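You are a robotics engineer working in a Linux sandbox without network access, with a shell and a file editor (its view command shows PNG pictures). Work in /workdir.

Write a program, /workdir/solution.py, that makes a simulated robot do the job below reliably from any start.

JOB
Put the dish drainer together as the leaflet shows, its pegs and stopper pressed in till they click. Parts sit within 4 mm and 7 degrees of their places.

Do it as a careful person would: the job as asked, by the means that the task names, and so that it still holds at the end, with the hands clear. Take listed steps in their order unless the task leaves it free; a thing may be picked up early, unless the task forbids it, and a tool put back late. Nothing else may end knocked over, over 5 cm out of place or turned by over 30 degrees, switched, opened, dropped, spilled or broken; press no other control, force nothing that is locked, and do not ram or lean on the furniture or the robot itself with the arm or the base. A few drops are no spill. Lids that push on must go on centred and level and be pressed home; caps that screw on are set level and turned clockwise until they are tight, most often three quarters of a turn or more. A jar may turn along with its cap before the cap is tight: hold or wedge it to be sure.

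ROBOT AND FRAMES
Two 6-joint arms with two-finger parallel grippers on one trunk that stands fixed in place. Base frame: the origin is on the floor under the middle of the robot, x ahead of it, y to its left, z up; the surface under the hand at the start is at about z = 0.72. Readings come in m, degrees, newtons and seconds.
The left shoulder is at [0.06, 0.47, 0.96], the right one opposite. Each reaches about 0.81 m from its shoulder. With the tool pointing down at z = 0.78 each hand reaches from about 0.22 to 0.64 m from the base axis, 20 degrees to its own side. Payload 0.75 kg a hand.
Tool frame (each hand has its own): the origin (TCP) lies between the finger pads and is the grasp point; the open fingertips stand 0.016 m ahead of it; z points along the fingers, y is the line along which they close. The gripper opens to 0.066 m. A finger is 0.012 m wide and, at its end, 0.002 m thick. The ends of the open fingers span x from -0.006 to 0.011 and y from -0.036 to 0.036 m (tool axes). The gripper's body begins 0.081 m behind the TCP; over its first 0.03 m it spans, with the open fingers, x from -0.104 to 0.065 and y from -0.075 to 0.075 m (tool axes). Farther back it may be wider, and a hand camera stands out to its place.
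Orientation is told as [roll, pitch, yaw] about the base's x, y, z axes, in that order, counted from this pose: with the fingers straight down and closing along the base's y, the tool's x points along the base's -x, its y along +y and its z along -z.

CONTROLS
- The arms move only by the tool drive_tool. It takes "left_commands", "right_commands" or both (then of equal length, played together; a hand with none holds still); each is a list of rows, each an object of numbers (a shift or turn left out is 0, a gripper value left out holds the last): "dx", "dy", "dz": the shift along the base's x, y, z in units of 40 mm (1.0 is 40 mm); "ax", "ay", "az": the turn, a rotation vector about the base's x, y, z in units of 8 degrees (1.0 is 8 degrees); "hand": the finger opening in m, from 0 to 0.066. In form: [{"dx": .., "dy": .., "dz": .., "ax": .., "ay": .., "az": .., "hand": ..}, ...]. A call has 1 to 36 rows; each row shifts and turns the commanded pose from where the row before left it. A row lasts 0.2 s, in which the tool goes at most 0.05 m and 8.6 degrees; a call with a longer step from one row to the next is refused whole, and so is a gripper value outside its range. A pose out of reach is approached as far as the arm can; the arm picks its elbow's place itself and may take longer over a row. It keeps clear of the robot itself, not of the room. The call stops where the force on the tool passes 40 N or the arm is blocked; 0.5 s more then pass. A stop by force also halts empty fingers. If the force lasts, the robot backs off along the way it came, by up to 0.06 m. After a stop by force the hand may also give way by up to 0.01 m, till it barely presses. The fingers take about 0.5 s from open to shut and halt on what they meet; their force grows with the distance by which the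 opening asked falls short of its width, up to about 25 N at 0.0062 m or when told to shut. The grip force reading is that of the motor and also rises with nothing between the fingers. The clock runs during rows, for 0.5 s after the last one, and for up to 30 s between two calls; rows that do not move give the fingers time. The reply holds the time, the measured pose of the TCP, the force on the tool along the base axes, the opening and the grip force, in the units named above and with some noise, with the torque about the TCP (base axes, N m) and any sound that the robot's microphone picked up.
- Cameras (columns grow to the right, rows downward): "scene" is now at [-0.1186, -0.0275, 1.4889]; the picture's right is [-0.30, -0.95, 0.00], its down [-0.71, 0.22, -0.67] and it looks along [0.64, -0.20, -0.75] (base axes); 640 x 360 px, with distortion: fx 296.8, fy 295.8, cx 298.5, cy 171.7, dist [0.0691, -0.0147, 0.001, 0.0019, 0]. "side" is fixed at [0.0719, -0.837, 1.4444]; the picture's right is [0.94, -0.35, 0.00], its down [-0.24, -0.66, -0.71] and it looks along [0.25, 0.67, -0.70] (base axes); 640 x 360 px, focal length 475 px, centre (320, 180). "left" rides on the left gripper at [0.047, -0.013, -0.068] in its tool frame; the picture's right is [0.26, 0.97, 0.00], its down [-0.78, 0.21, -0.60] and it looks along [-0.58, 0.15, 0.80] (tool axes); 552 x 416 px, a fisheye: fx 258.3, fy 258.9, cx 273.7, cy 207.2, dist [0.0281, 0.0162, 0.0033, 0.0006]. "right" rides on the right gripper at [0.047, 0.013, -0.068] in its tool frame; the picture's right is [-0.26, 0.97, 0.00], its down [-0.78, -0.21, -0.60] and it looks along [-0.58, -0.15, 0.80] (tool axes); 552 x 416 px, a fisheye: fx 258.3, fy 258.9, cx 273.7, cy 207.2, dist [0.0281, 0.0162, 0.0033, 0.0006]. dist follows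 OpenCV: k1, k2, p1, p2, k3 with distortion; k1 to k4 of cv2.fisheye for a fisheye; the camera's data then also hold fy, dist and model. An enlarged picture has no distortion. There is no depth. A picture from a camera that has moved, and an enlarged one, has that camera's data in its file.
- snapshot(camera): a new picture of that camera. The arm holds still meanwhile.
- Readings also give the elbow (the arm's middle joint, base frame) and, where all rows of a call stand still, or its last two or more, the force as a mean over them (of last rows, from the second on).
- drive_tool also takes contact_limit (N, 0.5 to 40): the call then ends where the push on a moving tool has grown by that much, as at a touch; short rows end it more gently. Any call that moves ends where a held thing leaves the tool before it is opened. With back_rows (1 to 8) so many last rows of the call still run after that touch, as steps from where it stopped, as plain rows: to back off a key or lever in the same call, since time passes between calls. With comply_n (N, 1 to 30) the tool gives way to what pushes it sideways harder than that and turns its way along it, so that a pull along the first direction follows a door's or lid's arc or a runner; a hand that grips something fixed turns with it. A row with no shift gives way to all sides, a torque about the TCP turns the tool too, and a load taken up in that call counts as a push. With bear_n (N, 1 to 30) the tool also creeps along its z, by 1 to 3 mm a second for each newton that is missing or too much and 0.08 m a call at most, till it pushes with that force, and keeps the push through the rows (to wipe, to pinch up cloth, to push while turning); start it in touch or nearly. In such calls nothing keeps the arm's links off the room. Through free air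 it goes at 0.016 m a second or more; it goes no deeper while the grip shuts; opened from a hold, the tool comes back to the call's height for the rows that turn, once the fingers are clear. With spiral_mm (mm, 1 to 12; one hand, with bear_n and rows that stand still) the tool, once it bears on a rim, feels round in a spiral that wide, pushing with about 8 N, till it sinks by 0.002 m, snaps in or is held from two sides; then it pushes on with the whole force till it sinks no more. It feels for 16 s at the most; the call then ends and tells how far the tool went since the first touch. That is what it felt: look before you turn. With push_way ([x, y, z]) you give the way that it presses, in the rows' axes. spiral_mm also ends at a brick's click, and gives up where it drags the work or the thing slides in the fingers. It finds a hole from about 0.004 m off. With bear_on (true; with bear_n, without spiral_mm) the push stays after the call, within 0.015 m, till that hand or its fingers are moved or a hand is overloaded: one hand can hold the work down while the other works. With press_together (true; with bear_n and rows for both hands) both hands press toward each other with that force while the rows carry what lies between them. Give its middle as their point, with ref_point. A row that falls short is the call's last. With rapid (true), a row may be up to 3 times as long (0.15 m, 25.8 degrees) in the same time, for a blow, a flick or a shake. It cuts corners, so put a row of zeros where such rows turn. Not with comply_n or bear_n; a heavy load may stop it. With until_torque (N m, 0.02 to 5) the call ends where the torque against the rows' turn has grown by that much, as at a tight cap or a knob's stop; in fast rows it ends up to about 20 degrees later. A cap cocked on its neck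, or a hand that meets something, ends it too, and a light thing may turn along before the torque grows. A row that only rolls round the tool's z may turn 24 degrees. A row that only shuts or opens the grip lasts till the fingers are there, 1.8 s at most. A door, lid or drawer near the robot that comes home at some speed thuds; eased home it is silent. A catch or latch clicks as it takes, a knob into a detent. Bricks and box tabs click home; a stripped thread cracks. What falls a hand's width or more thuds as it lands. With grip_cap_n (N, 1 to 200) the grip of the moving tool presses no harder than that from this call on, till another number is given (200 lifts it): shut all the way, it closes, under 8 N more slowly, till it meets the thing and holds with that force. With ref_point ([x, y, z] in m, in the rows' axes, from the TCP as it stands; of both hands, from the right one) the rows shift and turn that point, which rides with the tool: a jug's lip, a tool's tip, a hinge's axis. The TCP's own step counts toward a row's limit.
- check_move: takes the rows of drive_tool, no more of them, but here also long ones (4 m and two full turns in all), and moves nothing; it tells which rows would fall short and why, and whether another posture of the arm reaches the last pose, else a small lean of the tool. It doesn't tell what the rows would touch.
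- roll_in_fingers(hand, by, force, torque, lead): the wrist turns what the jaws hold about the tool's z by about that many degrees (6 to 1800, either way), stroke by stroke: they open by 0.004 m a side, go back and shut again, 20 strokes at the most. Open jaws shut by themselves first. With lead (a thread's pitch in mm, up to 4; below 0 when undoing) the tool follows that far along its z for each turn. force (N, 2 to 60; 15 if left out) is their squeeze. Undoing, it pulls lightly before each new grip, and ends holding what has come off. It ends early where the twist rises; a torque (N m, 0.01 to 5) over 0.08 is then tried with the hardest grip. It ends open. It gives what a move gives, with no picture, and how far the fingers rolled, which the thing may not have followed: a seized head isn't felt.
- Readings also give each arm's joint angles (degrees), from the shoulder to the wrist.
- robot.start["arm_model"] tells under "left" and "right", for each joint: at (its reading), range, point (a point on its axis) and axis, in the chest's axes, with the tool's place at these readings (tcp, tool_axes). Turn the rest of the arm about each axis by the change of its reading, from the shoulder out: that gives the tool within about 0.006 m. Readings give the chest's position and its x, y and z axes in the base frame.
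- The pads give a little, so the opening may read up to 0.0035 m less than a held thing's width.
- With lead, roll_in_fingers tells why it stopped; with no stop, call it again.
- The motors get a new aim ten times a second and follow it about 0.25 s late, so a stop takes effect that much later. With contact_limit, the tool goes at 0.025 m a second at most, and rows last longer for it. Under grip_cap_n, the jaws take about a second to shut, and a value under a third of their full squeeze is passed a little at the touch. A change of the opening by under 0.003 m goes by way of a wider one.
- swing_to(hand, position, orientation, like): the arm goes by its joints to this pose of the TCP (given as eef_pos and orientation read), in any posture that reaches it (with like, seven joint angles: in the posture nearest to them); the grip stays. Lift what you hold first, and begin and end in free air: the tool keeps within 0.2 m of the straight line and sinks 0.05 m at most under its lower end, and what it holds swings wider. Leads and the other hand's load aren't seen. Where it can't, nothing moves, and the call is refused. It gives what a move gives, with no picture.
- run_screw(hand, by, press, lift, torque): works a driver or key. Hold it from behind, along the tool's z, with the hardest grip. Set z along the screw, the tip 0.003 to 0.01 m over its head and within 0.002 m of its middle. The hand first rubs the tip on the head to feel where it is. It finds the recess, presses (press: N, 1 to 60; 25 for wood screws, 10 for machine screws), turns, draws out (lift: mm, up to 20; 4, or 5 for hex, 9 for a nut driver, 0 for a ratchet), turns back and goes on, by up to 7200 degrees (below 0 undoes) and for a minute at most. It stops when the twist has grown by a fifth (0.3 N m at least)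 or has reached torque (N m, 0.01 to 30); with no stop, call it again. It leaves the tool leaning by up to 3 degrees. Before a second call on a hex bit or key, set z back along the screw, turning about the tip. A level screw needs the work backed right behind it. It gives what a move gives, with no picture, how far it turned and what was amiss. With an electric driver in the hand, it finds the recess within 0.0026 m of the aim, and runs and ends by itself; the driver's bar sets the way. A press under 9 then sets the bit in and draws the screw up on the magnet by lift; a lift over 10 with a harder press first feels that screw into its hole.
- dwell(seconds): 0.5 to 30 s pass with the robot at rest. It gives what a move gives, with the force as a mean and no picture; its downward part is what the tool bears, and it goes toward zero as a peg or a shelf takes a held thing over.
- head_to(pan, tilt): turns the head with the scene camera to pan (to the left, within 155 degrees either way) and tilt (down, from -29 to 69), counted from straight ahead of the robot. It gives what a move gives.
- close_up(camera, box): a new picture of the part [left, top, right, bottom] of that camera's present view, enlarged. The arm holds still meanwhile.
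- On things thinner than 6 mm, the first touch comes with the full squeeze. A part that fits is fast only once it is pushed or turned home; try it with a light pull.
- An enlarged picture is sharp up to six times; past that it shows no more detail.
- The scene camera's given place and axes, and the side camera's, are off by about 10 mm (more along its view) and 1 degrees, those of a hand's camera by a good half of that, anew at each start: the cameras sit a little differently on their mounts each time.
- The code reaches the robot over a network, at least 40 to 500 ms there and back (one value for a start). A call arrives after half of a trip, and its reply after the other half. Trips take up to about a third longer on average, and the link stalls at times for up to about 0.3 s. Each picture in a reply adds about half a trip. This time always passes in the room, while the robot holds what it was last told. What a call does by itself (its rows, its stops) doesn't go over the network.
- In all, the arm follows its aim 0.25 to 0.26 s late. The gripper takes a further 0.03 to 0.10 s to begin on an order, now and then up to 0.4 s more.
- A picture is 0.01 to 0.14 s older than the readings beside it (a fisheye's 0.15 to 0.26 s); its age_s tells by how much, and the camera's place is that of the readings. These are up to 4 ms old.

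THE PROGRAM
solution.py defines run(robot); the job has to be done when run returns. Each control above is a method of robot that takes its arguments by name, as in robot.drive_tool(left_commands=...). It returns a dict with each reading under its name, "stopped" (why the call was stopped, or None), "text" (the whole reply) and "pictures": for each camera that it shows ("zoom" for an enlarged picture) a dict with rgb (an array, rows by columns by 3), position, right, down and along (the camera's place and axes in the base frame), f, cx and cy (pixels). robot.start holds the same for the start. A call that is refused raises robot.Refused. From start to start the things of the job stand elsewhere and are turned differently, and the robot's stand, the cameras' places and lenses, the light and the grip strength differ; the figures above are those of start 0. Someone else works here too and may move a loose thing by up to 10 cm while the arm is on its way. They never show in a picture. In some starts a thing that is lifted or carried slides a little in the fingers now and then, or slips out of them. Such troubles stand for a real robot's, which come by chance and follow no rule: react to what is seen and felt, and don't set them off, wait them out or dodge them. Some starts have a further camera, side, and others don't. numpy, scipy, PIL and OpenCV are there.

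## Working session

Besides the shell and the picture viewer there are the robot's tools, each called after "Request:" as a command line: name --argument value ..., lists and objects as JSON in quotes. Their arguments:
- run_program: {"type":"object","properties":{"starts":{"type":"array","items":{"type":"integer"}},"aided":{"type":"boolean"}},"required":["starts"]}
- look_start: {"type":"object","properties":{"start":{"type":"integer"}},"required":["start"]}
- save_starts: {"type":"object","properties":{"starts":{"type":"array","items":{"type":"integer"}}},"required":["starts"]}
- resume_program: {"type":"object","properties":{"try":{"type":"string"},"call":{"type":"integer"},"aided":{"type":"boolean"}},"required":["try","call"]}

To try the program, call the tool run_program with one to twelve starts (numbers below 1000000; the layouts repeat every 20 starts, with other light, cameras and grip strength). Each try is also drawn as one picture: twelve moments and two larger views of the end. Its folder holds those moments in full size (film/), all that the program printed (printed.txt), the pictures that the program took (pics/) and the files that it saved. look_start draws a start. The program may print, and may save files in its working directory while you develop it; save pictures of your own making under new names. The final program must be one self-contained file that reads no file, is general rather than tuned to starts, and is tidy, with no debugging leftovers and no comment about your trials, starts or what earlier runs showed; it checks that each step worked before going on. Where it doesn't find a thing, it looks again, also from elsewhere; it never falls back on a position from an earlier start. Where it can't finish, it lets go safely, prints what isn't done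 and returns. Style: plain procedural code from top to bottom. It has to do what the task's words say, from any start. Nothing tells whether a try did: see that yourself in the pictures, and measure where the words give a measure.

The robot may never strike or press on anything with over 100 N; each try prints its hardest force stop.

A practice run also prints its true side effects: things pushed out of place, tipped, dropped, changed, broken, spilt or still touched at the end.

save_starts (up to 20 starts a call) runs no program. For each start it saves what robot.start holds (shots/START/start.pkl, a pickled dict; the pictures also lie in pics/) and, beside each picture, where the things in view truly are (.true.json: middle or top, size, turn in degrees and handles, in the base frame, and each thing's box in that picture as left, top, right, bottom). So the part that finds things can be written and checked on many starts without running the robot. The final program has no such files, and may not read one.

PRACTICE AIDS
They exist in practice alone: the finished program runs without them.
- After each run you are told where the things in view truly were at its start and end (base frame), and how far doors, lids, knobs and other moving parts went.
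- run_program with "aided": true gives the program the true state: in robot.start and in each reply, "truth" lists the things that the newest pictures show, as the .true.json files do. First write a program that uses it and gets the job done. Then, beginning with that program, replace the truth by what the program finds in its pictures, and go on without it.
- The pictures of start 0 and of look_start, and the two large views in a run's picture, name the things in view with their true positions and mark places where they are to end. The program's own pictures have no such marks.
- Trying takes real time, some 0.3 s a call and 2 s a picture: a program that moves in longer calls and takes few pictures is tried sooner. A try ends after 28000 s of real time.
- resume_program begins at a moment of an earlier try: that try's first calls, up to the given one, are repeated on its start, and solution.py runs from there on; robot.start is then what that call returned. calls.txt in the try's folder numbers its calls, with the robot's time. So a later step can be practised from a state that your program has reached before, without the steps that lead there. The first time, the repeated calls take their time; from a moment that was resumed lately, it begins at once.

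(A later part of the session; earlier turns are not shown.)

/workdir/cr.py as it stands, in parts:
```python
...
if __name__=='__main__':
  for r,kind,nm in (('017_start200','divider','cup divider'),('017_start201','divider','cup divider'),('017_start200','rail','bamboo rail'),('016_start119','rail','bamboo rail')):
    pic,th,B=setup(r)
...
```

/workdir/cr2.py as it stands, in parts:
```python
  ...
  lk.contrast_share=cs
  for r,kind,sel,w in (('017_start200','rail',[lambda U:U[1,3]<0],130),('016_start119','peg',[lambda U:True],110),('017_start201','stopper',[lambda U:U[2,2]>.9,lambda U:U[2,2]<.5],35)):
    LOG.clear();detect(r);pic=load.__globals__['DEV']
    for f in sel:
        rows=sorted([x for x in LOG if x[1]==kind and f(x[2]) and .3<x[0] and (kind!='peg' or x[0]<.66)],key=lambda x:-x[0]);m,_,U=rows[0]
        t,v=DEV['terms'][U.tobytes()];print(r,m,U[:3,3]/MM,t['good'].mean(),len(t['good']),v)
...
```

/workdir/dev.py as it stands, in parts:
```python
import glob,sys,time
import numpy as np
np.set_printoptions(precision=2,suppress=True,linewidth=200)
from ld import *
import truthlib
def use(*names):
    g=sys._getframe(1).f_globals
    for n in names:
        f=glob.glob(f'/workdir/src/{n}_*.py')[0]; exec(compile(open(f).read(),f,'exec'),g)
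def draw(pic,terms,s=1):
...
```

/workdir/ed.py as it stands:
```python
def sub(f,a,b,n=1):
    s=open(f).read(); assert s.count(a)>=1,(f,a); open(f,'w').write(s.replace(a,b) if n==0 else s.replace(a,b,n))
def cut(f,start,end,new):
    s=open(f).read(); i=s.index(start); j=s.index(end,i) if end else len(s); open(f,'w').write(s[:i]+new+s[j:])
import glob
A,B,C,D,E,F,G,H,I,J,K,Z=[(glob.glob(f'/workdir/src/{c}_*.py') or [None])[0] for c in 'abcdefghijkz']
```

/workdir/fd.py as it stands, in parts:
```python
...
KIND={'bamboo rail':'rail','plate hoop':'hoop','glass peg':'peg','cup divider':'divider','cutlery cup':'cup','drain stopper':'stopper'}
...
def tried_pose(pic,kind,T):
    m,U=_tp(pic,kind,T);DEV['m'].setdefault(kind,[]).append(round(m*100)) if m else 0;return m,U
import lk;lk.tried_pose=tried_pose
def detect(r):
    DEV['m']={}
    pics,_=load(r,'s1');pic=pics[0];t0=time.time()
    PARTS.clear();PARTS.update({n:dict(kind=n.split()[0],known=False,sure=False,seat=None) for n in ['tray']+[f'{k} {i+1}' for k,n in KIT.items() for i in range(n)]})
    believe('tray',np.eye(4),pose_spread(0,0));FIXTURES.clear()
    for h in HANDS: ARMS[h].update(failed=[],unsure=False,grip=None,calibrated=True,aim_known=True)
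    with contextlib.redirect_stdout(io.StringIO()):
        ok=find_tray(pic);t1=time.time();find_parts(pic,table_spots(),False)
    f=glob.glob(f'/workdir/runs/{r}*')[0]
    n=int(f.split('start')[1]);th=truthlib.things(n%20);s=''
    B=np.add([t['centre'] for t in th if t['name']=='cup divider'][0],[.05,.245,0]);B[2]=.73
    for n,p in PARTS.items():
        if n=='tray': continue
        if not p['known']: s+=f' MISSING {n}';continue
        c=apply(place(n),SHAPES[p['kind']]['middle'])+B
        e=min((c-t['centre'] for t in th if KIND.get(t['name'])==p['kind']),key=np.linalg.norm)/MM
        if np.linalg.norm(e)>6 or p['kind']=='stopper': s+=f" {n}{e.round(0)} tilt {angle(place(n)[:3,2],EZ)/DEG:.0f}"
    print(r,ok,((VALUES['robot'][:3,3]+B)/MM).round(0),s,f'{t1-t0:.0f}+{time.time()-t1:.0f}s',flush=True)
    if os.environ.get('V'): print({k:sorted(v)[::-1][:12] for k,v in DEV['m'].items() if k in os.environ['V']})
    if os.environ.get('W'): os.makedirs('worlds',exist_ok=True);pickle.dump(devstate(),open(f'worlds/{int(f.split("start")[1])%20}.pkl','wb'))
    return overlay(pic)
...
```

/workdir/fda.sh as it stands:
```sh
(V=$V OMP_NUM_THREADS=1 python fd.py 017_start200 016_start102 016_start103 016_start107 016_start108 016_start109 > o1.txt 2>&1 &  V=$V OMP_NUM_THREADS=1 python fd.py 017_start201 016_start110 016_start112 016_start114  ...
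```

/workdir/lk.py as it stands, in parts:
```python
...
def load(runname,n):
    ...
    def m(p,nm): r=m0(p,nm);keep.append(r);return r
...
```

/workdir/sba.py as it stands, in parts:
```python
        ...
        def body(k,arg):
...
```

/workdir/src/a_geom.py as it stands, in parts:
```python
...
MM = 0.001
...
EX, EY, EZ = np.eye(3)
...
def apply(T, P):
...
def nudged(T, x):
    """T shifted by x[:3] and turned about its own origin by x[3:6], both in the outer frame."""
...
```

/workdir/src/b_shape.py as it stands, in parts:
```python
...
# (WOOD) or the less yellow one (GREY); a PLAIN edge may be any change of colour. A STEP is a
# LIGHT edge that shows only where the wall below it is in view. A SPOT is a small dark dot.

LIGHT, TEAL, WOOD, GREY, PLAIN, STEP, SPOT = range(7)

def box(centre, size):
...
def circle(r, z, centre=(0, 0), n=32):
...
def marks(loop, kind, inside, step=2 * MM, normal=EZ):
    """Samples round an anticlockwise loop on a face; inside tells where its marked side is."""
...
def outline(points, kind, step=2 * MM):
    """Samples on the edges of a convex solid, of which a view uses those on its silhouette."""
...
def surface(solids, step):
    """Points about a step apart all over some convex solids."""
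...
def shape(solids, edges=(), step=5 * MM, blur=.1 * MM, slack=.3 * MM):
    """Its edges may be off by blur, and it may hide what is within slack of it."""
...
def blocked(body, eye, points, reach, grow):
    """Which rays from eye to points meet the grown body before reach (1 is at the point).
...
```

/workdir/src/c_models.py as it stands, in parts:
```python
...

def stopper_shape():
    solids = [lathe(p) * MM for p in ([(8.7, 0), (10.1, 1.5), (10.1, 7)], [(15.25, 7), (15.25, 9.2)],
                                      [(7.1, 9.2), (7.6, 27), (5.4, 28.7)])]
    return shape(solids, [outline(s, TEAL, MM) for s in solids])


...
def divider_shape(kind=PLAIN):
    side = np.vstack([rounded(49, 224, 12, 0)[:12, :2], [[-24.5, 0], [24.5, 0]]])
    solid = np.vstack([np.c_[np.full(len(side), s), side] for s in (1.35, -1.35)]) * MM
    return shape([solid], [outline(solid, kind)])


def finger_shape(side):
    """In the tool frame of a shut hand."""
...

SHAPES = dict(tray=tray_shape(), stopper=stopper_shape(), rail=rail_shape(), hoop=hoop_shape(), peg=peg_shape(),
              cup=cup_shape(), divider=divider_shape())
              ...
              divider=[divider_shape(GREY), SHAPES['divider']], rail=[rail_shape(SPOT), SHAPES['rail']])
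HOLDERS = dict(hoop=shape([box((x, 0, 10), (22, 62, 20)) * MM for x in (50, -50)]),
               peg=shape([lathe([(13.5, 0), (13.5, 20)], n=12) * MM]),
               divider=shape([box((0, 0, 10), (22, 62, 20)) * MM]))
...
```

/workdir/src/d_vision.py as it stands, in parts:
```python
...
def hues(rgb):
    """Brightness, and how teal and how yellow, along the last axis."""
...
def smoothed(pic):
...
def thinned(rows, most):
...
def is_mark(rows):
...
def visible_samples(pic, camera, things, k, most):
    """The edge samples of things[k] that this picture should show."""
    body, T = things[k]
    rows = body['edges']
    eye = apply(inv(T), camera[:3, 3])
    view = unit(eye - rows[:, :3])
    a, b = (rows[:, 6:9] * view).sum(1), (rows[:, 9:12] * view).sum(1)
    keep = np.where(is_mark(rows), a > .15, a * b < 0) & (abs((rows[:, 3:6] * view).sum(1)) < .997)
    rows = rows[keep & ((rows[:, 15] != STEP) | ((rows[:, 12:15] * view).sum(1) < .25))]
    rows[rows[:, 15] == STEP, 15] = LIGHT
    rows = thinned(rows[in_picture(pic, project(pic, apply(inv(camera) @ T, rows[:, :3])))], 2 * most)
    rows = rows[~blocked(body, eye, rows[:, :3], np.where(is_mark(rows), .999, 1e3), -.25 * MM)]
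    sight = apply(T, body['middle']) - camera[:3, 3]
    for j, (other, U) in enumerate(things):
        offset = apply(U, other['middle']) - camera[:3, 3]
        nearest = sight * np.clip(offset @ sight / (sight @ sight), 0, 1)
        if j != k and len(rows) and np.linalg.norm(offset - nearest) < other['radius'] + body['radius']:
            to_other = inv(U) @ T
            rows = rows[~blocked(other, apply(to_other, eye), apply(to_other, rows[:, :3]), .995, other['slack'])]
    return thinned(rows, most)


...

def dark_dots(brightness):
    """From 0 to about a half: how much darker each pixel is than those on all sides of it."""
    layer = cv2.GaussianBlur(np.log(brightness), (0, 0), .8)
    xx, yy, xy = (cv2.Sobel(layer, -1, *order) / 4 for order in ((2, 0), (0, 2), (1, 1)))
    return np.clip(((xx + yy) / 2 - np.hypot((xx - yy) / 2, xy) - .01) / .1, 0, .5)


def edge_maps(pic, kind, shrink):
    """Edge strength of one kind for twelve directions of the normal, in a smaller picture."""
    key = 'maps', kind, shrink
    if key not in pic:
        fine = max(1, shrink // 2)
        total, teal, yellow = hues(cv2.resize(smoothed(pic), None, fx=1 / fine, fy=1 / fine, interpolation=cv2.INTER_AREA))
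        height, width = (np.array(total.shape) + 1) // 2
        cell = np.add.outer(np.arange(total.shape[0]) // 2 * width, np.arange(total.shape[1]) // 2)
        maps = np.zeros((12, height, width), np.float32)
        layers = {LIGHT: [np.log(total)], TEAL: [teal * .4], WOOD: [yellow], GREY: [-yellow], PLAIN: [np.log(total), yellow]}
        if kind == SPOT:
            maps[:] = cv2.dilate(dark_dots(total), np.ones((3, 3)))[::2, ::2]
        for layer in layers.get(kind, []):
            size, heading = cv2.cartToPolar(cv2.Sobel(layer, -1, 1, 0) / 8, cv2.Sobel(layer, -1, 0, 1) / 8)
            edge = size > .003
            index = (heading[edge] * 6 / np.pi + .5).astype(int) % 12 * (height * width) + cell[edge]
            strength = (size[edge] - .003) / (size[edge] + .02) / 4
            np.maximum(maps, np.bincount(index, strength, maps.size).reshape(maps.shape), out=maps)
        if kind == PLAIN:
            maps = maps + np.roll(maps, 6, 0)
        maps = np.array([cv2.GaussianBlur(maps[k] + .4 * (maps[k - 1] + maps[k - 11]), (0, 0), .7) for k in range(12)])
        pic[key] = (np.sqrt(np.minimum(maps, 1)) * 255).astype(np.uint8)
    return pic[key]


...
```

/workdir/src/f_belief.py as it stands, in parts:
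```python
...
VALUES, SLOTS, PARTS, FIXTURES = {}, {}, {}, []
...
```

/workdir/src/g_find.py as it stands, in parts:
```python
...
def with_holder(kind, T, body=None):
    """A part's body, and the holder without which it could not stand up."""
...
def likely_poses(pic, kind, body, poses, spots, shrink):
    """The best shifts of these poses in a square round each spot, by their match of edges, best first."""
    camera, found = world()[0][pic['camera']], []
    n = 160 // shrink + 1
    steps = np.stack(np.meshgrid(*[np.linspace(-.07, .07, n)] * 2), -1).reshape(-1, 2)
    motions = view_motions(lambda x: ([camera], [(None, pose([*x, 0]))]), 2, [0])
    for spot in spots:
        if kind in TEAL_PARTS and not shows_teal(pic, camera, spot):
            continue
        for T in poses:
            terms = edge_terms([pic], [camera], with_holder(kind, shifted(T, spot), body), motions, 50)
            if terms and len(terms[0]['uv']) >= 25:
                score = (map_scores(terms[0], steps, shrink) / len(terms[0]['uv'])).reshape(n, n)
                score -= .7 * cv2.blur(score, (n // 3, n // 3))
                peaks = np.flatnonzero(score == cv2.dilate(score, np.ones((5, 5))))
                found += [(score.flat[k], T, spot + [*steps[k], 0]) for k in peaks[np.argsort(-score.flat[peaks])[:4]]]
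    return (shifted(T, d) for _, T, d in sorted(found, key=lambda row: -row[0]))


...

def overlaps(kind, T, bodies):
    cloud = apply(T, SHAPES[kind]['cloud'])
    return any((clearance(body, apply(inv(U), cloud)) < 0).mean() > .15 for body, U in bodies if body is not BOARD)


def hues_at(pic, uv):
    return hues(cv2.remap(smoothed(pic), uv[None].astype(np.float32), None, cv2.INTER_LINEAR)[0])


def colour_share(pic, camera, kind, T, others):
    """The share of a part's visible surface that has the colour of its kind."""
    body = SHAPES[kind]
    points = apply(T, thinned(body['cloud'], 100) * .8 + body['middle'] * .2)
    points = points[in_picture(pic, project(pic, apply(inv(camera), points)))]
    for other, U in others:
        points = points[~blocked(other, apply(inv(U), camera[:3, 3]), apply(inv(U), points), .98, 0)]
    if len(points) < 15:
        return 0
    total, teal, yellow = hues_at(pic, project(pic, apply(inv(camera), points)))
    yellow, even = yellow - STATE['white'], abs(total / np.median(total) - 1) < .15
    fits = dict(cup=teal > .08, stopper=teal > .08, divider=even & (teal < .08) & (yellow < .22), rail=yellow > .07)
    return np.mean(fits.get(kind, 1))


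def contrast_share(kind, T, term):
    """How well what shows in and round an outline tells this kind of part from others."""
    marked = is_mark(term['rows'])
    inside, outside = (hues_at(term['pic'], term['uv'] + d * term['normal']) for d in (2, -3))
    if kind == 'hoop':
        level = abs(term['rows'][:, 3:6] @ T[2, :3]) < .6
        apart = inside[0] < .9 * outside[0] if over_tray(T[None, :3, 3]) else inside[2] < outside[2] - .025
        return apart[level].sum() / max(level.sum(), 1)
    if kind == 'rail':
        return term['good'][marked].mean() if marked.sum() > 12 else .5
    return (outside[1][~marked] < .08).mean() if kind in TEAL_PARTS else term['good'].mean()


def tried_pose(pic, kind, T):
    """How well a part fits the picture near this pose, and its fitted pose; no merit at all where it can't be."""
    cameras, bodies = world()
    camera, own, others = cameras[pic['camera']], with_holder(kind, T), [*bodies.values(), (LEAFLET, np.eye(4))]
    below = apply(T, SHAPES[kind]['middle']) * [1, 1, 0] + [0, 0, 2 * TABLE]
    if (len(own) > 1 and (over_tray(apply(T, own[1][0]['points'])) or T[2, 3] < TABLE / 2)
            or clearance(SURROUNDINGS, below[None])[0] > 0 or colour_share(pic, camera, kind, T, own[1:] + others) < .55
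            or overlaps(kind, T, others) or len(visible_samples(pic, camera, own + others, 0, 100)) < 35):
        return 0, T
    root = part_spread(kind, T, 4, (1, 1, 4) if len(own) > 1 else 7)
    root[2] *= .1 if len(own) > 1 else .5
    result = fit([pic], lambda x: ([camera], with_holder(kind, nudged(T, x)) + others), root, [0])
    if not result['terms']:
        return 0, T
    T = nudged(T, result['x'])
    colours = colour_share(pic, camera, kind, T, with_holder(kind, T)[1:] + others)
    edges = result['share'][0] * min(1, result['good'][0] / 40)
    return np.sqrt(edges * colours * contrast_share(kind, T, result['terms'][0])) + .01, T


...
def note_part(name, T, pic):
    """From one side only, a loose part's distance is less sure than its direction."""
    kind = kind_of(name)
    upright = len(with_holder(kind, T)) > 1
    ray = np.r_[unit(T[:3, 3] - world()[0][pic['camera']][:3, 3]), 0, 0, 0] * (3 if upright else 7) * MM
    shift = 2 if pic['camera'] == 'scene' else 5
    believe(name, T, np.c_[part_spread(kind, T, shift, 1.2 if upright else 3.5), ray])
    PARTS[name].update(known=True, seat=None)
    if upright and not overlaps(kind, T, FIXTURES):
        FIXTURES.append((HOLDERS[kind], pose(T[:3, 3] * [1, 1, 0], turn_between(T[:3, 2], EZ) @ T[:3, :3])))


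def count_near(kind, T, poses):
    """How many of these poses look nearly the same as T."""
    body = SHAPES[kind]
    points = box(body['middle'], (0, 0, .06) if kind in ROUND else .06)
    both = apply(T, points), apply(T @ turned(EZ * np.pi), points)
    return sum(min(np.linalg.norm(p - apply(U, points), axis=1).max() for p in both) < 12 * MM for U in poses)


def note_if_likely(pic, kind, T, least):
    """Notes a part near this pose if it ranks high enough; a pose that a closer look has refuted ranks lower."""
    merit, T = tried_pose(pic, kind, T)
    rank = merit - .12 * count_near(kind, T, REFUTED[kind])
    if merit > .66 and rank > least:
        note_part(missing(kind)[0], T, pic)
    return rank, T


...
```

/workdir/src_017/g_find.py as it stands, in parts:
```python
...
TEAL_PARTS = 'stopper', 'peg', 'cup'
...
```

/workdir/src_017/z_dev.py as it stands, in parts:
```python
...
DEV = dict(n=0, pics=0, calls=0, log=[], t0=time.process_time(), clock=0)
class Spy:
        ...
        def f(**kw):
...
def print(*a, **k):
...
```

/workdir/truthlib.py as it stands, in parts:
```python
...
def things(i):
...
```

View /workdir/pics/a.png

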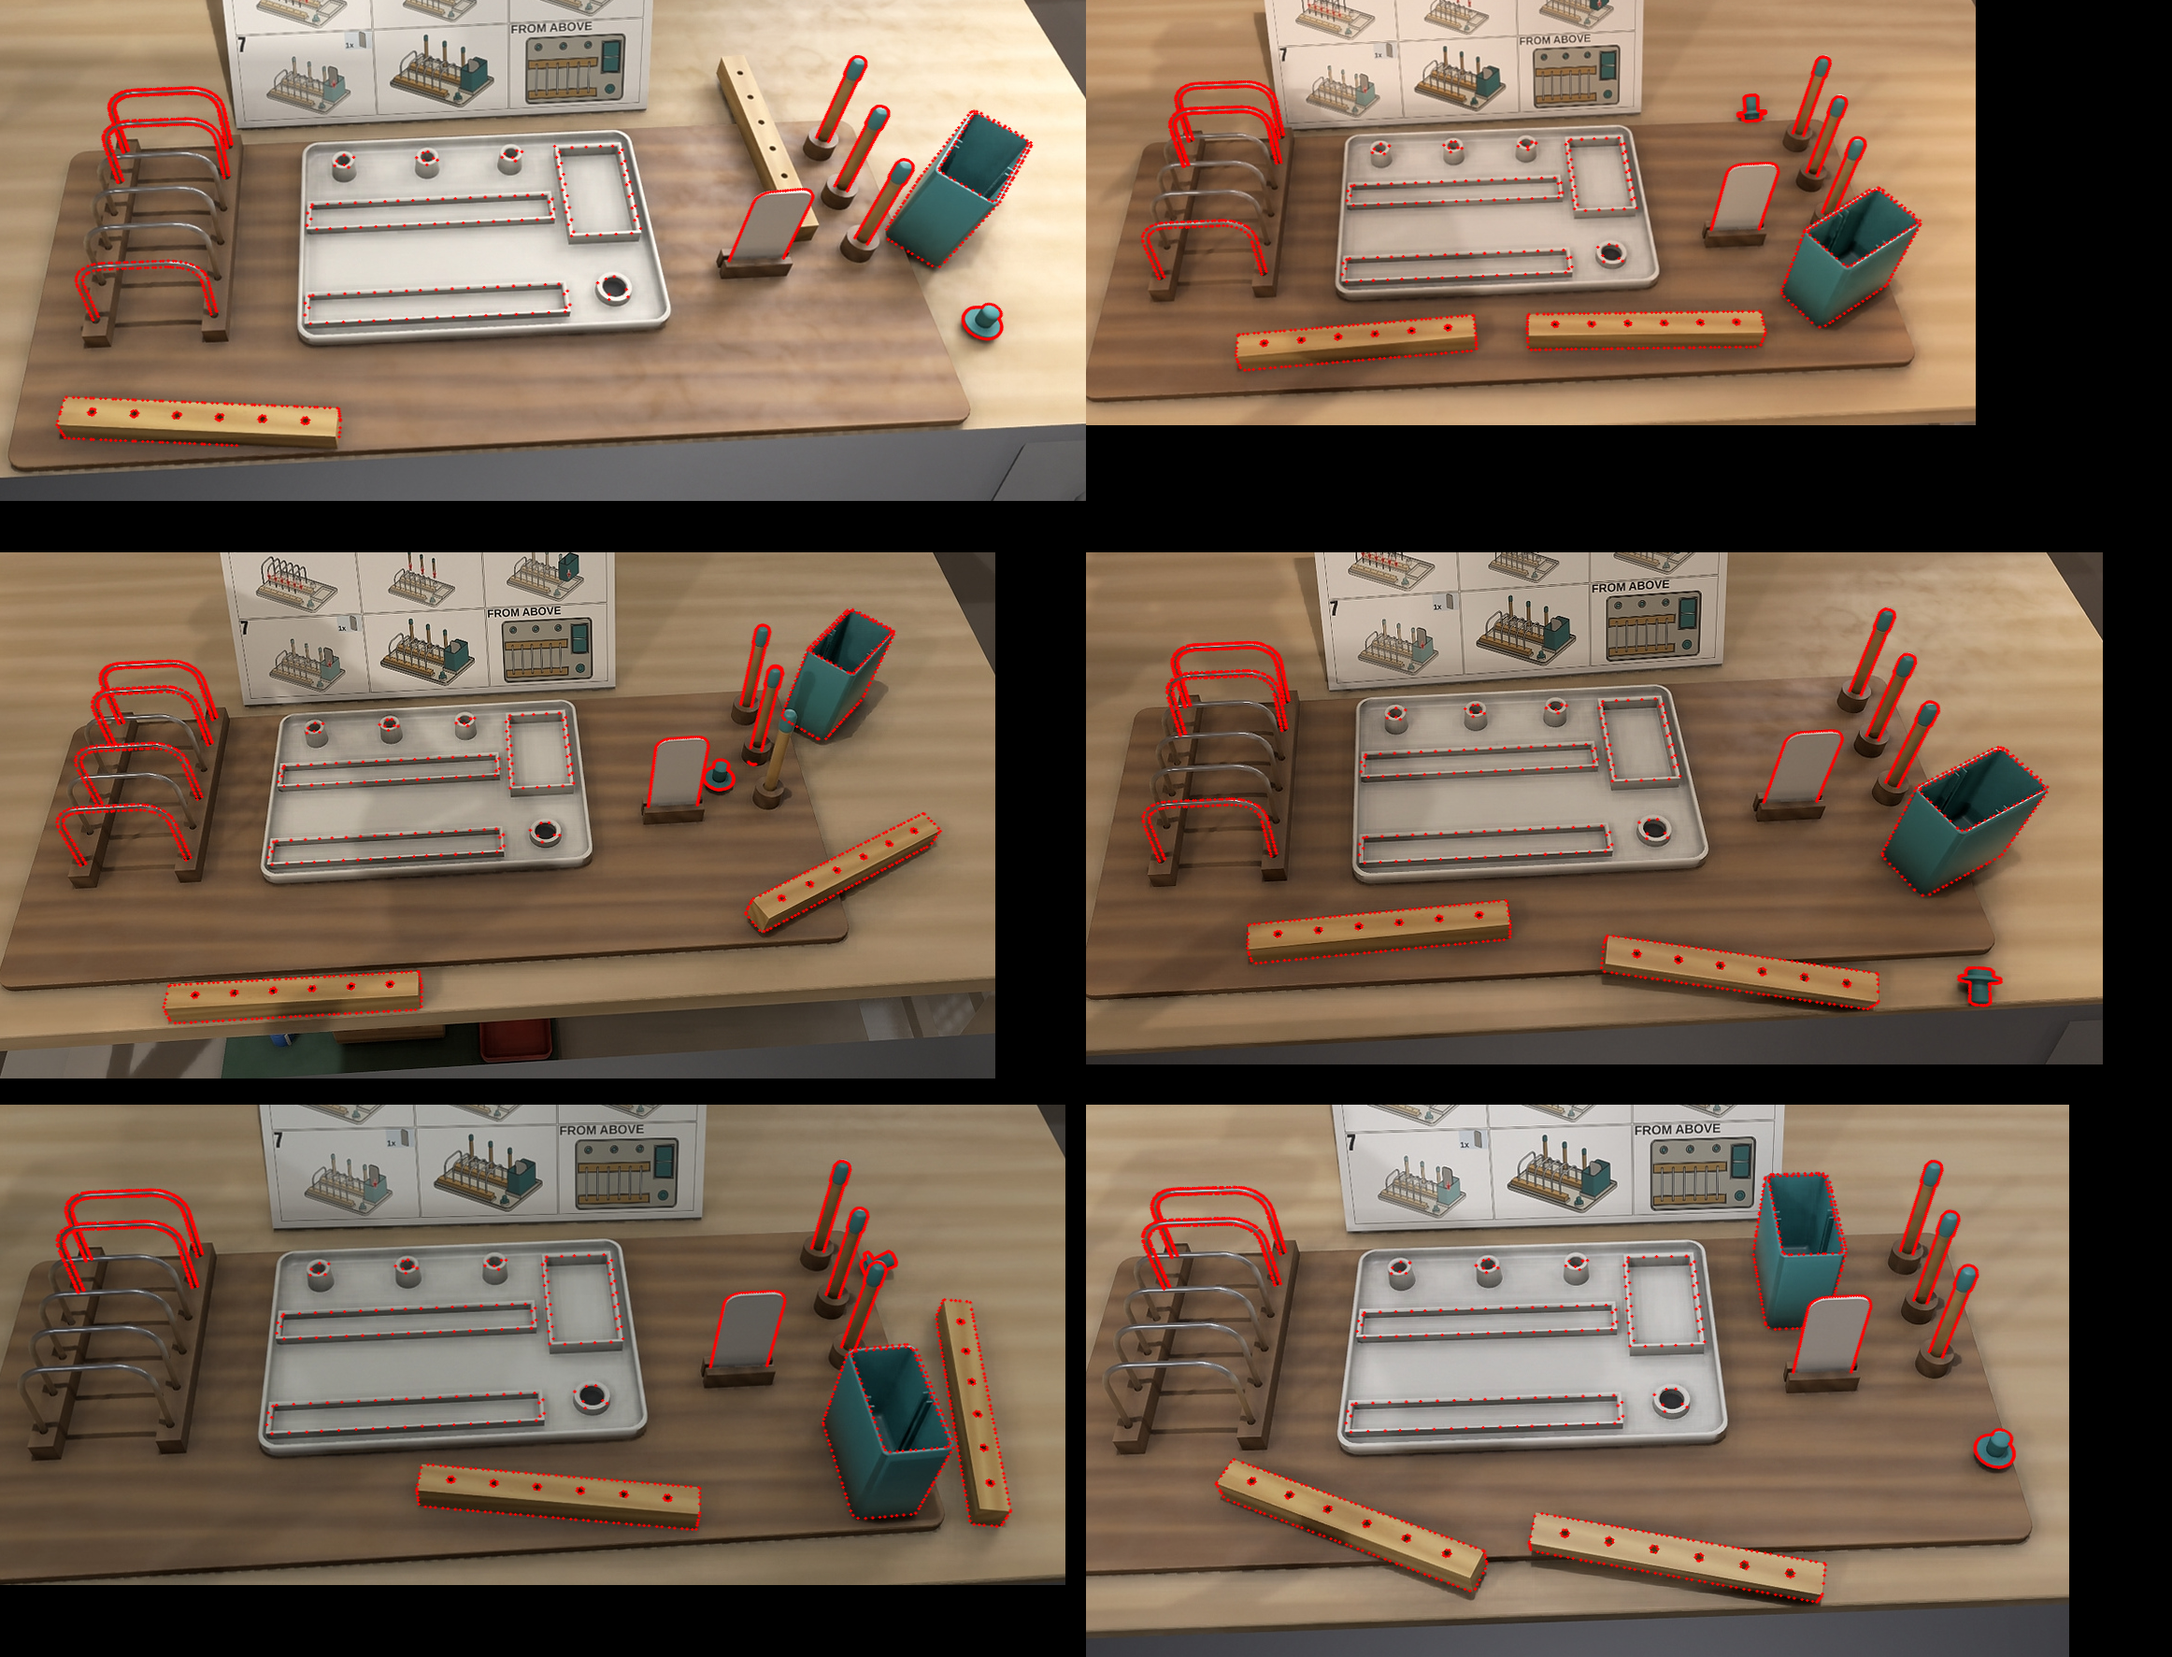

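```bash
cd /workdir; python - <<'E'
from ed import *
sub(G,"""    T = nudged(T, result['x'])
    colours""","""    T = nudged(T, result['x'])
    if overlaps(kind, T, others) or count_near(kind, T, [U for body, U in others if body is SHAPES[kind]]):
        return 0, T
    colours""")
s=open(G).read();i=s.index('def count_near');j=s.index('def note_if_likely');blk=s[i:j];s=s[:i]+s[j:];s=s.replace('def hues_at',blk+'def hues_at');open(G,'w').write(s)
sub('fd.py',"""        e=min((c-t['centre'] for t in th if KIND.get(t['name'])==p['kind']),key=np.linalg.norm)/MM
""","""        t=min((t for t in th if KIND.get(t['name'])==p['kind']),key=lambda t:np.linalg.norm(c-t['centre']));th.remove(t);e=(c-t['centre'])/MM
""")
sub('cr2.py',"[lambda U:U[1,3]<0]","[lambda U:True]")
sub('cr2.py',"(kind!='peg' or x[0]<.66)","(kind=='stopper' or x[0]<.66)")
sub(G,"""                score -= .7 * cv2.blur(score, (n // 3, n // 3))
""","""                score -= .7 * cv2.blur(score, (n // 3, n // 3))
""")
E
OMP_NUM_THREADS=1 python cr2.py | grep -v tray=
```

```text
017_start200 None [14.  0. -7.]  MISSING rail 2 stopper 1[-1.  2.  2.] tilt 1 15+49s
017_start200 0.612167323284872 [-27.02 232.38   0.85] 0.5274261603375527 237 0.6875
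016_start119 None [-5.  6. 10.]  MISSING peg 3 stopper 1[ 2. -1. -1.] tilt 106 6+47s
016_start119 0.5919876952473779 [ -52.   -274.95   -0.  ] 0.3387096774193548 124 1.0
017_start201 None [-11.  -3. -12.]  stopper 1[ 0. -0. -0.] tilt 1 4+53s
017_start201 0.8559824315609657 [-199.55 -365.5    -0.97] 0.7156862745098039 102 1.0
017_start201 0.838416869579514 [-210.36 -356.62   17.5 ] 0.6862745098039216 102 1.0
```

View /workdir/pics/a.png

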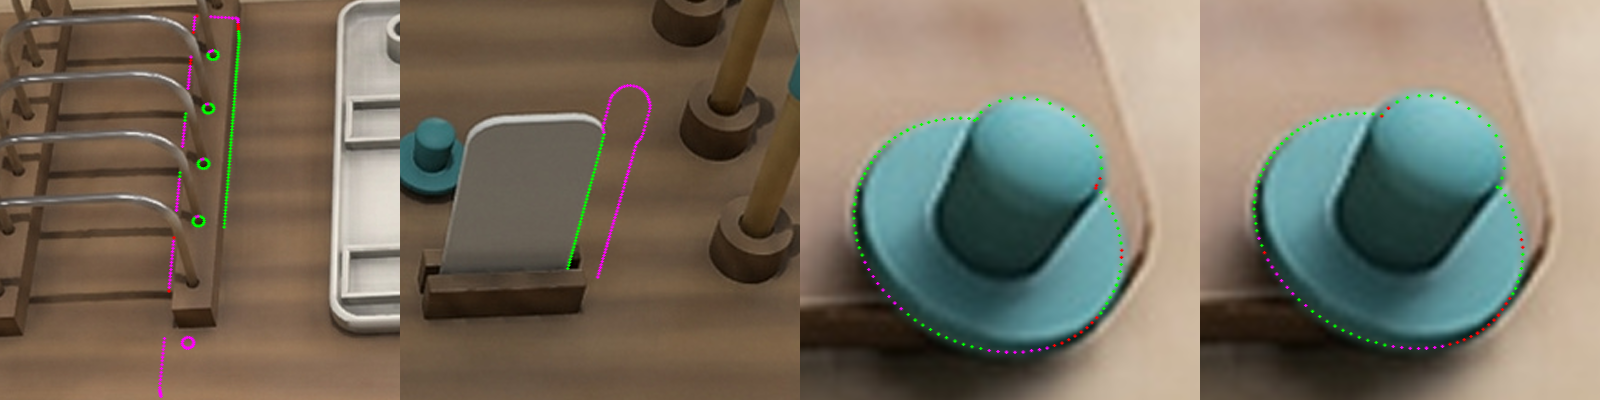

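```bash
cd /workdir; python - <<'E'
from ed import *
sub(C,"def stopper_shape():","def stopper_shape(*kinds):")
sub(C,"[outline(s, TEAL, MM) for s in solids])","[outline(s, kind, MM) for s in solids for kind in kinds])")
sub(C,"stopper=stopper_shape(), rail","stopper=stopper_shape(TEAL), rail")
sub(C,"HOLDERS = dict(","DETAILED = dict(stopper=stopper_shape(TEAL, CREASE))\nHOLDERS = dict(")
sub(B,"A SPOT is a small dark dot.","A SPOT is a small dark dot.\n# A CREASE is a PLAIN edge that also counts where the shape itself lies behind it.")
sub(B,"STEP, SPOT = range(7)","STEP, SPOT, CREASE = range(8)")
sub(D,"""    rows = rows[~blocked(body, eye, rows[:, :3], np.where(is_mark(rows), .999, 1e3), -.25 * MM)]
""","""    rows = rows[~blocked(body, eye, rows[:, :3], np.where(is_mark(rows) | (rows[:, 15] == CREASE), .999, 1e3), -.25 * MM)]
    rows[rows[:, 15] == CREASE, 15] = PLAIN
""")
sub(G,"with_holder(kind, nudged(T, x)) + others), root","with_holder(kind, nudged(T, x), DETAILED.get(kind)) + others), root")
sub(G,"""def overlaps(kind, T, bodies):
    cloud = apply(T, SHAPES[kind]['cloud'])
""",'''def inner_points(kind):
    return thinned(SHAPES[kind]['cloud'], 150) * .8 + SHAPES[kind]['middle'] * .2


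def overlaps(kind, T, bodies):
    cloud = apply(T, inner_points(kind))
''')
sub(G,"""    body = SHAPES[kind]
    points = apply(T, thinned(body['cloud'], 100) * .8 + body['middle'] * .2)
""","""    points = apply(T, surface([box((0, 0, 113 * MM), 9 * MM)], 3 * MM) if kind == 'peg' else inner_points(kind))
""")
sub(G,"""    fits = dict(cup=teal > .08, stopper=teal > .08, divider=even & (teal < .08) & (yellow < .22), rail=yellow > .07)
    return np.mean(fits.get(kind, 1))""","""    return np.mean(dict(hoop=1, divider=even & (teal < .08) & (yellow < .22), rail=yellow > .07).get(kind, teal > .08))""")
sub(G,"    if upright and not overlaps(kind, T, FIXTURES):","    if upright and not count_near(kind, T, [U for body, U in FIXTURES if body is HOLDERS[kind]]):")
sub(G,"(outside[1][~marked] < .08).mean() if kind","(outside[1][term['kind'] == TEAL] < .08).mean() if kind")
sub('cr.py',"for r,kind,nm in (('017_start200','divider','cup divider'),('017_start201','divider','cup divider'),('017_start200','rail','bamboo rail'),('016_start119','rail','bamboo rail')):","for r,kind,nm in (('017_start200','rail','bamboo rail'),('016_start119','peg','glass peg')):")
E
OMP_NUM_THREADS=1 python cr.py | grep -v tray= | sed 's/np.float64//g'
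```

```text
017_start200 [-0.18  0.24  0.01] None
rail [(0, (0.97), 174, (1.0)), (5, (0.97), 0, (1.0)), (6, (0.97), 168, (1.0)), (191, (0.31), 99, (0.75)), (406, (0.32), 93, (0.75)), (446, (0.96), 161, (0.91))]
rail [(0, (0.97), 174, (1.0)), (3, (0.97), 168, (1.0)), (6, (0.32), 0, (1.0)), (15, (0.97), 0, (1.0)), (57, (0.97), 6, (1.0)), (141, (0.97), 161, (0.95))]
017_start200 [ 0.09 -0.29  0.01] None
rail [(168, (0.75), 93, (0.83)), (184, (0.75), 106, (0.96)), (266, (0.23), 118, (0.95)), (340, (0.75), 99, (0.88)), (461, (0.75), 112, (0.96)), (801, (0.15), 124, (0.93))]
rail [(73, (0.22), 99, (0.81)), (97, (0.75), 93, (0.83)), (183, (0.26), 93, (0.84)), (226, (0.26), 106, (0.79)), (385, (0.75), 99, (0.85)), (413, (0.75), 87, (0.84))]
016_start119 [-0.03 -0.35  0.06] None
peg [(0, (0.97), 0, (0.91)), (3, (0.98), 0, (0.71))]
016_start119 [ 0.03 -0.35  0.06] None
peg [(2, (0.47), 0, (0.89))]
016_start119 [ 0.09 -0.35  0.06] None
peg [(1, (0.01), 0, (1.0))]
```

```bash
cd /workdir; cat > t.py <<'E'
from cr2 import *
from cr import setup
pics,_=load('016_start119','s1');a=pics[0]['rgb'][380:780,1300:1900,::-1]
pics,_=load('017_start200','s1');m=edge_maps(pics[0],SPOT,8)[0]
b=cv2.cvtColor(cv2.resize(m[35:110,50:240],None,fx=5.3,fy=5.3,interpolation=cv2.INTER_NEAREST),cv2.COLOR_GRAY2BGR)
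cv2.imwrite('pics/a.png',np.hstack([a[:b.shape[0]],b]))
E
python t.py
```

```text
(no output)
```

View /workdir/pics/a.png

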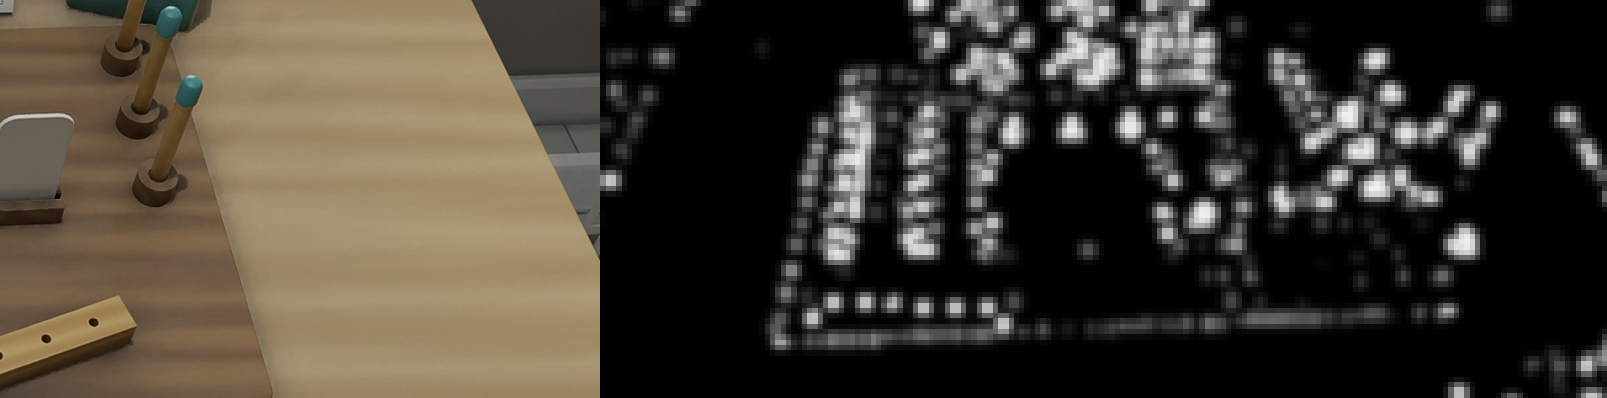

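```bash
cd /workdir; python - <<'E'
from ed import *
cut(D,"def dark_dots","def edge_maps",'''def dark_dots(pic, shrink):
    """From 0 to a half: how much darker than all that lies round it a dot of a rail hole's size is."""
    brightness = hues(smoothed(pic))[0]
    radius = int(pic['f'] * 7 * MM / (1.0 if pic['camera'] == 'scene' else .35)) + 1
    ring = cv2.circle(np.zeros((2 * radius + 1,) * 2, np.uint8), (radius, radius), radius, 1)
    dots = np.clip(cv2.erode(brightness, ring) / brightness - 1.25, 0, .5)
    return cv2.dilate(dots, np.ones((shrink, shrink)))


''')
sub(D,"maps[:] = cv2.dilate(dark_dots(total), np.ones((3, 3)))[::2, ::2]","maps[:] = cv2.resize(dark_dots(pic, shrink), (int(width), int(height)), interpolation=cv2.INTER_AREA)")
sub(G,"== TEAL] < .08).mean() if kind in TEAL_PARTS","== TEAL] < .08).mean() if kind in ('cup', 'stopper')")
E
V=cup,rail,stopper,divider,peg,hoop bash fda.sh
```

```text
017_start200 None [14.  0. -7.]  stopper 1[ 1. -1.  0.] tilt 6 16+49s
{peg: [93 92 92] divider: [68 67 67 65 65 64 64 63 60 59 59 59] cup: [88] hoop: [93 93 84 84 84 83 83 83 83 83 82 82] rail: [98 97 80] stopper: [90 90 74 74 73 65 64 63 62 62 61 61]}
016_start102 None [13.  7.  8.]  stopper 1[ 1. -1. -0.] tilt 51 3+42s
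{peg: [92 91 89] divider: [90] cup: [90] hoop: [91 89 84 84 83 83 82 81 81 81 81 80] rail: [101 98] stopper: [90 90 89 88 88 88 69 58 57 56 56 55]}
016_start103 None [-17.   5.  -0.]  cup 1[ 5. -2. -4.] tilt 6 stopper 1[ 2. -1. -0.] tilt 3 2+36s
{peg: [95 95 81 80 20] divider: [92] cup: [75 75 75 75 73 73 72 72 72 71 71 59] hoop: [90 90 86 86 85 85 85 85 83 82 82 82] rail: [99 95] stopper: [91 91 78 76 75 74 74 70 68 67 66 66]}
016_start107 None [-4.  5.  1.]  stopper 1[ 1. -0. -1.] tilt 113 1+38s
{peg: [93 92 90] divider: [90] cup: [85 85 83 83 83 51 46 44 44 44 42 40] hoop: [92 89 86 86 84 83 83 82 81 81 79 79] rail: [101 98] stopper: [89 88 88 88 87 77 73 65 62 61 60 59]}
016_start108 None [ -8. -16.  14.]  stopper 1[ 2. -1. -3.] tilt 53 2+41s
{peg: [96 94 79 76 76 36] divider: [91] cup: [99] hoop: [94 94 85 85 84 84 82 82 82 82 81 81] rail: [101 100] stopper: [91 91 91 90 89 89 87 82 79 73 70 70]}
016_start109 None [ -7.  -3. -11.]  stopper 1[ 1. -1. -0.] tilt 2 2+30s
{peg: [95 94 89] divider: [90] cup: [93] hoop: [94 94 84 82 82 82 81 80 80 80 79 79] rail: [99 94] stopper: [93 93 84 82 82 80 78 77 75 75 74 73]}
017_start201 None [-11.  -3. -12.]  stopper 1[-1.  1.  2.] tilt 1 14+50s
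{peg: [96 94 90] divider: [81 80 75 63 58 57 56 54 51 50 47 43] cup: [85 74 73 73 51 49 48 48 48 46 40 40] hoop: [93 92 85 84 83 82 82 82 81 81 81 81] rail: [101 100] stopper: [89 89 88 77 76 75 75 75 73 73 73 72]}
016_start110 None [-7.  9.  2.]  stopper 1[ 1. -0. -2.] tilt 112 2+48s
{peg: [99 99 94] divider: [87 85 41] cup: [88] hoop: [88 88 87 85 82 81 81 81 81 80 80 80] rail: [97 96] stopper: [88 84 84 83 83 77 65 64 64 64 63 62]}
016_start112 None [-4.  1. -9.]  stopper 1[ 1. -0. -0.] tilt 46 1+37s
{peg: [95 94 88] divider: [89] cup: [79 79 79 79 79 79 79 79 79 79 67 39] hoop: [92 91 87 85 85 84 84 84 83 82 82 82] rail: [99 99] stopper: [87 86 86 86 85 83 65 62 59 58 57 57]}
016_start114 None [-0.  2. -0.]  stopper 1[ 1. -0. -1.] tilt 0 2+48s
{peg: [89 89 88 85] divider: [80 79 79 79 78 75 71 66 64 64 63 61] cup: [93 84] hoop: [93 90 85 85 85 85 85 84 84 83 83 83] rail: [101 98] stopper: [90 88 76 75 75 75 73 72 72 71 70 70]}
016_start116 None [-14.  11.   6.]  stopper 1[ 1. -0. -2.] tilt 51 1+40s
{peg: [96 95 92] divider: [91] cup: [89] hoop: [93 92 87 86 86 85 85 85 85 85 84 84] rail: [101 98] stopper: [92 92 91 91 90 74 72 72 71 70 67 63]}
016_start119 None [-5.  7. 10.]  MISSING peg 3 stopper 1[ 2. -0.  0.] tilt 2 1+29s
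{peg: [95 67 67 66 65 64 64 64 64 35 28 22] divider: [89] cup: [87] hoop: [96 95 90 89 85 85 84 84 83 83 83 83] rail: [100 100] stopper: [90 90 82 79 79 77 74 73 72 72 71 70]}
```

```bash
cd /workdir; python - <<'E'
from ed import *
sub(G,"""    return (outside[1][term['kind'] == TEAL] < .08).mean() if kind in ('cup', 'stopper') else term['good'].mean()""",
"""    fitting = (outside[1][term['kind'] == TEAL] < .08 if kind in ('cup', 'stopper') else term['good'][term['kind'] != TEAL])
    return fitting.sum() / max(len(fitting), 1)""")
sub(C,"""    return shape([solid], [outline(solid, kind)])


def finger""","""    faces = [marks(solid[:len(side)], kind, True, normal=EX), marks(solid[:len(side) - 1:-1], kind, True, normal=-EX)]
    return shape([solid], [outline(solid, kind), *faces])


def finger""")
sub(G,"if merit > .66 and rank > least","if merit > .63 and rank > least")
E
cat > t.py <<'E'
from lk import *
s=SHAPES['divider'];print(len(s['edges']));e=s['edges'][is_mark(s['edges'])];print(e[::25,:3]/MM,e[::25,12:15])
E
python t.py | head -30; V=divider,peg OMP_NUM_THREADS=1 python fd.py 016_start119 017_start200 016_start114| grep -v tray=
```

```text
638
[[  1.35  24.35 100.93]
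 [  1.35 -18.72 110.13]
 [  1.35 -24.5   63.  ]
 [  1.35 -24.5   13.  ]
 [  1.35  13.27   0.  ]
 [  1.35  24.5   39.  ]
 [  1.35  24.5   89.  ]
 [ -1.35 -15.31   0.  ]
 [ -1.35 -24.5   41.  ]
 [ -1.35 -24.5   91.  ]
 [ -1.35   9.38 112.  ]
 [ -1.35  24.5   73.  ]
 [ -1.35  24.5   23.  ]] [[ 0.   -0.99 -0.16]
 [ 0.    0.45 -0.89]
 [-0.    1.    0.  ]
 [-0.    1.    0.  ]
 [ 0.    0.    1.  ]
 [ 0.   -1.    0.  ]
 [ 0.   -1.    0.  ]
 [-0.    0.    1.  ]
 [ 0.    1.    0.  ]
 [ 0.    1.    0.  ]
 [ 0.    0.   -1.  ]
 [ 0.   -1.    0.  ]
 [ 0.   -1.    0.  ]]
016_start119 None [-5.  6. 10.]  stopper 1[ 2. -0.  0.] tilt 2 11+53s
{'peg': [93, 77, 74, 74, 72, 72, 71, 70, 36, 25, 15], 'divider': [81, 80, 77, 72, 70, 61, 61, 60, 59, 54, 53, 52]}
017_start200 None [14.  0. -7.]  stopper 1[ 1. -1.  0.] tilt 6 3+41s
{'peg': [95, 95, 93], 'divider': [68, 67, 67, 66, 66, 66, 65, 61, 61, 60, 60, 58]}
016_start114 None [-0.  2. -0.]  stopper 1[ 1. -0. -1.] tilt 0 9+58s
{'peg': [94, 92, 89], 'divider': [69, 69, 68, 68, 67, 67, 66, 66, 66, 66, 65, 65]}
```

```bash
cd /workdir; python - <<'E'
from ed import *
sub(C,"""    faces = [marks(solid[:len(side)], kind, True, normal=EX), marks(solid[:len(side) - 1:-1], kind, True, normal=-EX)]
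    return shape([solid], [outline(solid, kind), *faces])""","""    return shape([solid], [outline(solid, kind)])""")
sub('fd.py',"DEV['m'].setdefault(kind,[]).append(round(m*100))","DEV['m'].setdefault(kind,[]).append((round(m*100),U))")
sub('fd.py',"    if os.environ.get('V'): print(","""    th=truthlib.things(int(f.split('start')[1])%20);o=''
    for k,v in DEV['m'].items():
        cs=np.array([t['centre'] for t in th if KIND.get(t['name'])==k])-B;d=np.array([np.linalg.norm(cs-apply(U,SHAPES[k]['middle']),axis=1) for m,U in v]);ms=np.array([m for m,U in v])
        o+=f" {k} {min(ms[d[:,i]<.009].max(initial=0) for i in range(len(cs)))}/{ms[d.min(1)>.012].max(initial=0)}"
    print('   ',o)
    if 0: print(""")
E
W=1 bash fda.sh
```

```text
017_start200 None [14.  0. -7.]  stopper 1[ 1. -1.  0.] tilt 6 15+41s
     peg 93/0 divider 68/65 cup 88/0 hoop 82/62 rail 97/80 stopper 90/0
016_start102 None [13.  7.  8.]  stopper 1[ 1. -1. -0.] tilt 51 4+40s
     peg 90/0 divider 90/0 cup 90/0 hoop 81/66 rail 98/0 stopper 90/0
016_start103 None [-17.   5.  -0.]  cup 1[ 5. -2. -4.] tilt 6 stopper 1[ 2. -1. -0.] tilt 3 3+42s
     peg 84/20 divider 92/0 cup 75/72 hoop 80/80 rail 95/0 stopper 91/64
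016_start107 None [-4.  5.  1.]  stopper 1[ 1. -0. -1.] tilt 113 2+39s
     peg 92/0 divider 90/0 cup 85/51 hoop 79/58 rail 98/0 stopper 89/0
016_start108 None [ -8. -16.  14.]  stopper 1[ 2. -1. -3.] tilt 53 2+43s
     peg 85/40 divider 91/0 cup 99/0 hoop 81/61 rail 100/0 stopper 91/71
016_start109 None [ -7.  -3. -11.]  stopper 1[ 1. -1. -0.] tilt 2 2+42s
     peg 87/0 divider 90/0 cup 93/0 hoop 79/58 rail 94/0 stopper 93/62
017_start201 None [-11.  -3. -12.]  stopper 1[-1.  1.  2.] tilt 1 13+43s
     peg 90/0 divider 81/63 cup 85/49 hoop 79/45 rail 100/0 stopper 89/0
016_start110 None [-7.  9.  2.]  stopper 1[ 1. -0. -2.] tilt 112 1+47s
     peg 97/0 divider 87/0 cup 88/0 hoop 79/57 rail 96/0 stopper 88/32
016_start112 None [-4.  1. -9.]  stopper 1[ 1. -0. -0.] tilt 46 2+43s
     peg 91/0 divider 89/0 cup 79/39 hoop 82/56 rail 99/0 stopper 87/49
016_start114 None [-0.  2. -0.]  stopper 1[ 1. -0. -1.] tilt 0 2+46s
     peg 89/0 divider 80/69 cup 93/84 hoop 80/61 rail 98/0 stopper 90/0
016_start116 None [-14.  11.   6.]  stopper 1[ 1. -0. -2.] tilt 51 2+43s
     peg 91/0 divider 91/0 cup 89/0 hoop 85/59 rail 98/0 stopper 92/63
016_start119 None [-5.  6. 10.]  stopper 1[ 2. -0.  0.] tilt 2 2+40s
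     peg 73/37 divider 89/0 cup 87/0 hoop 83/56 rail 100/0 stopper 90/69
```

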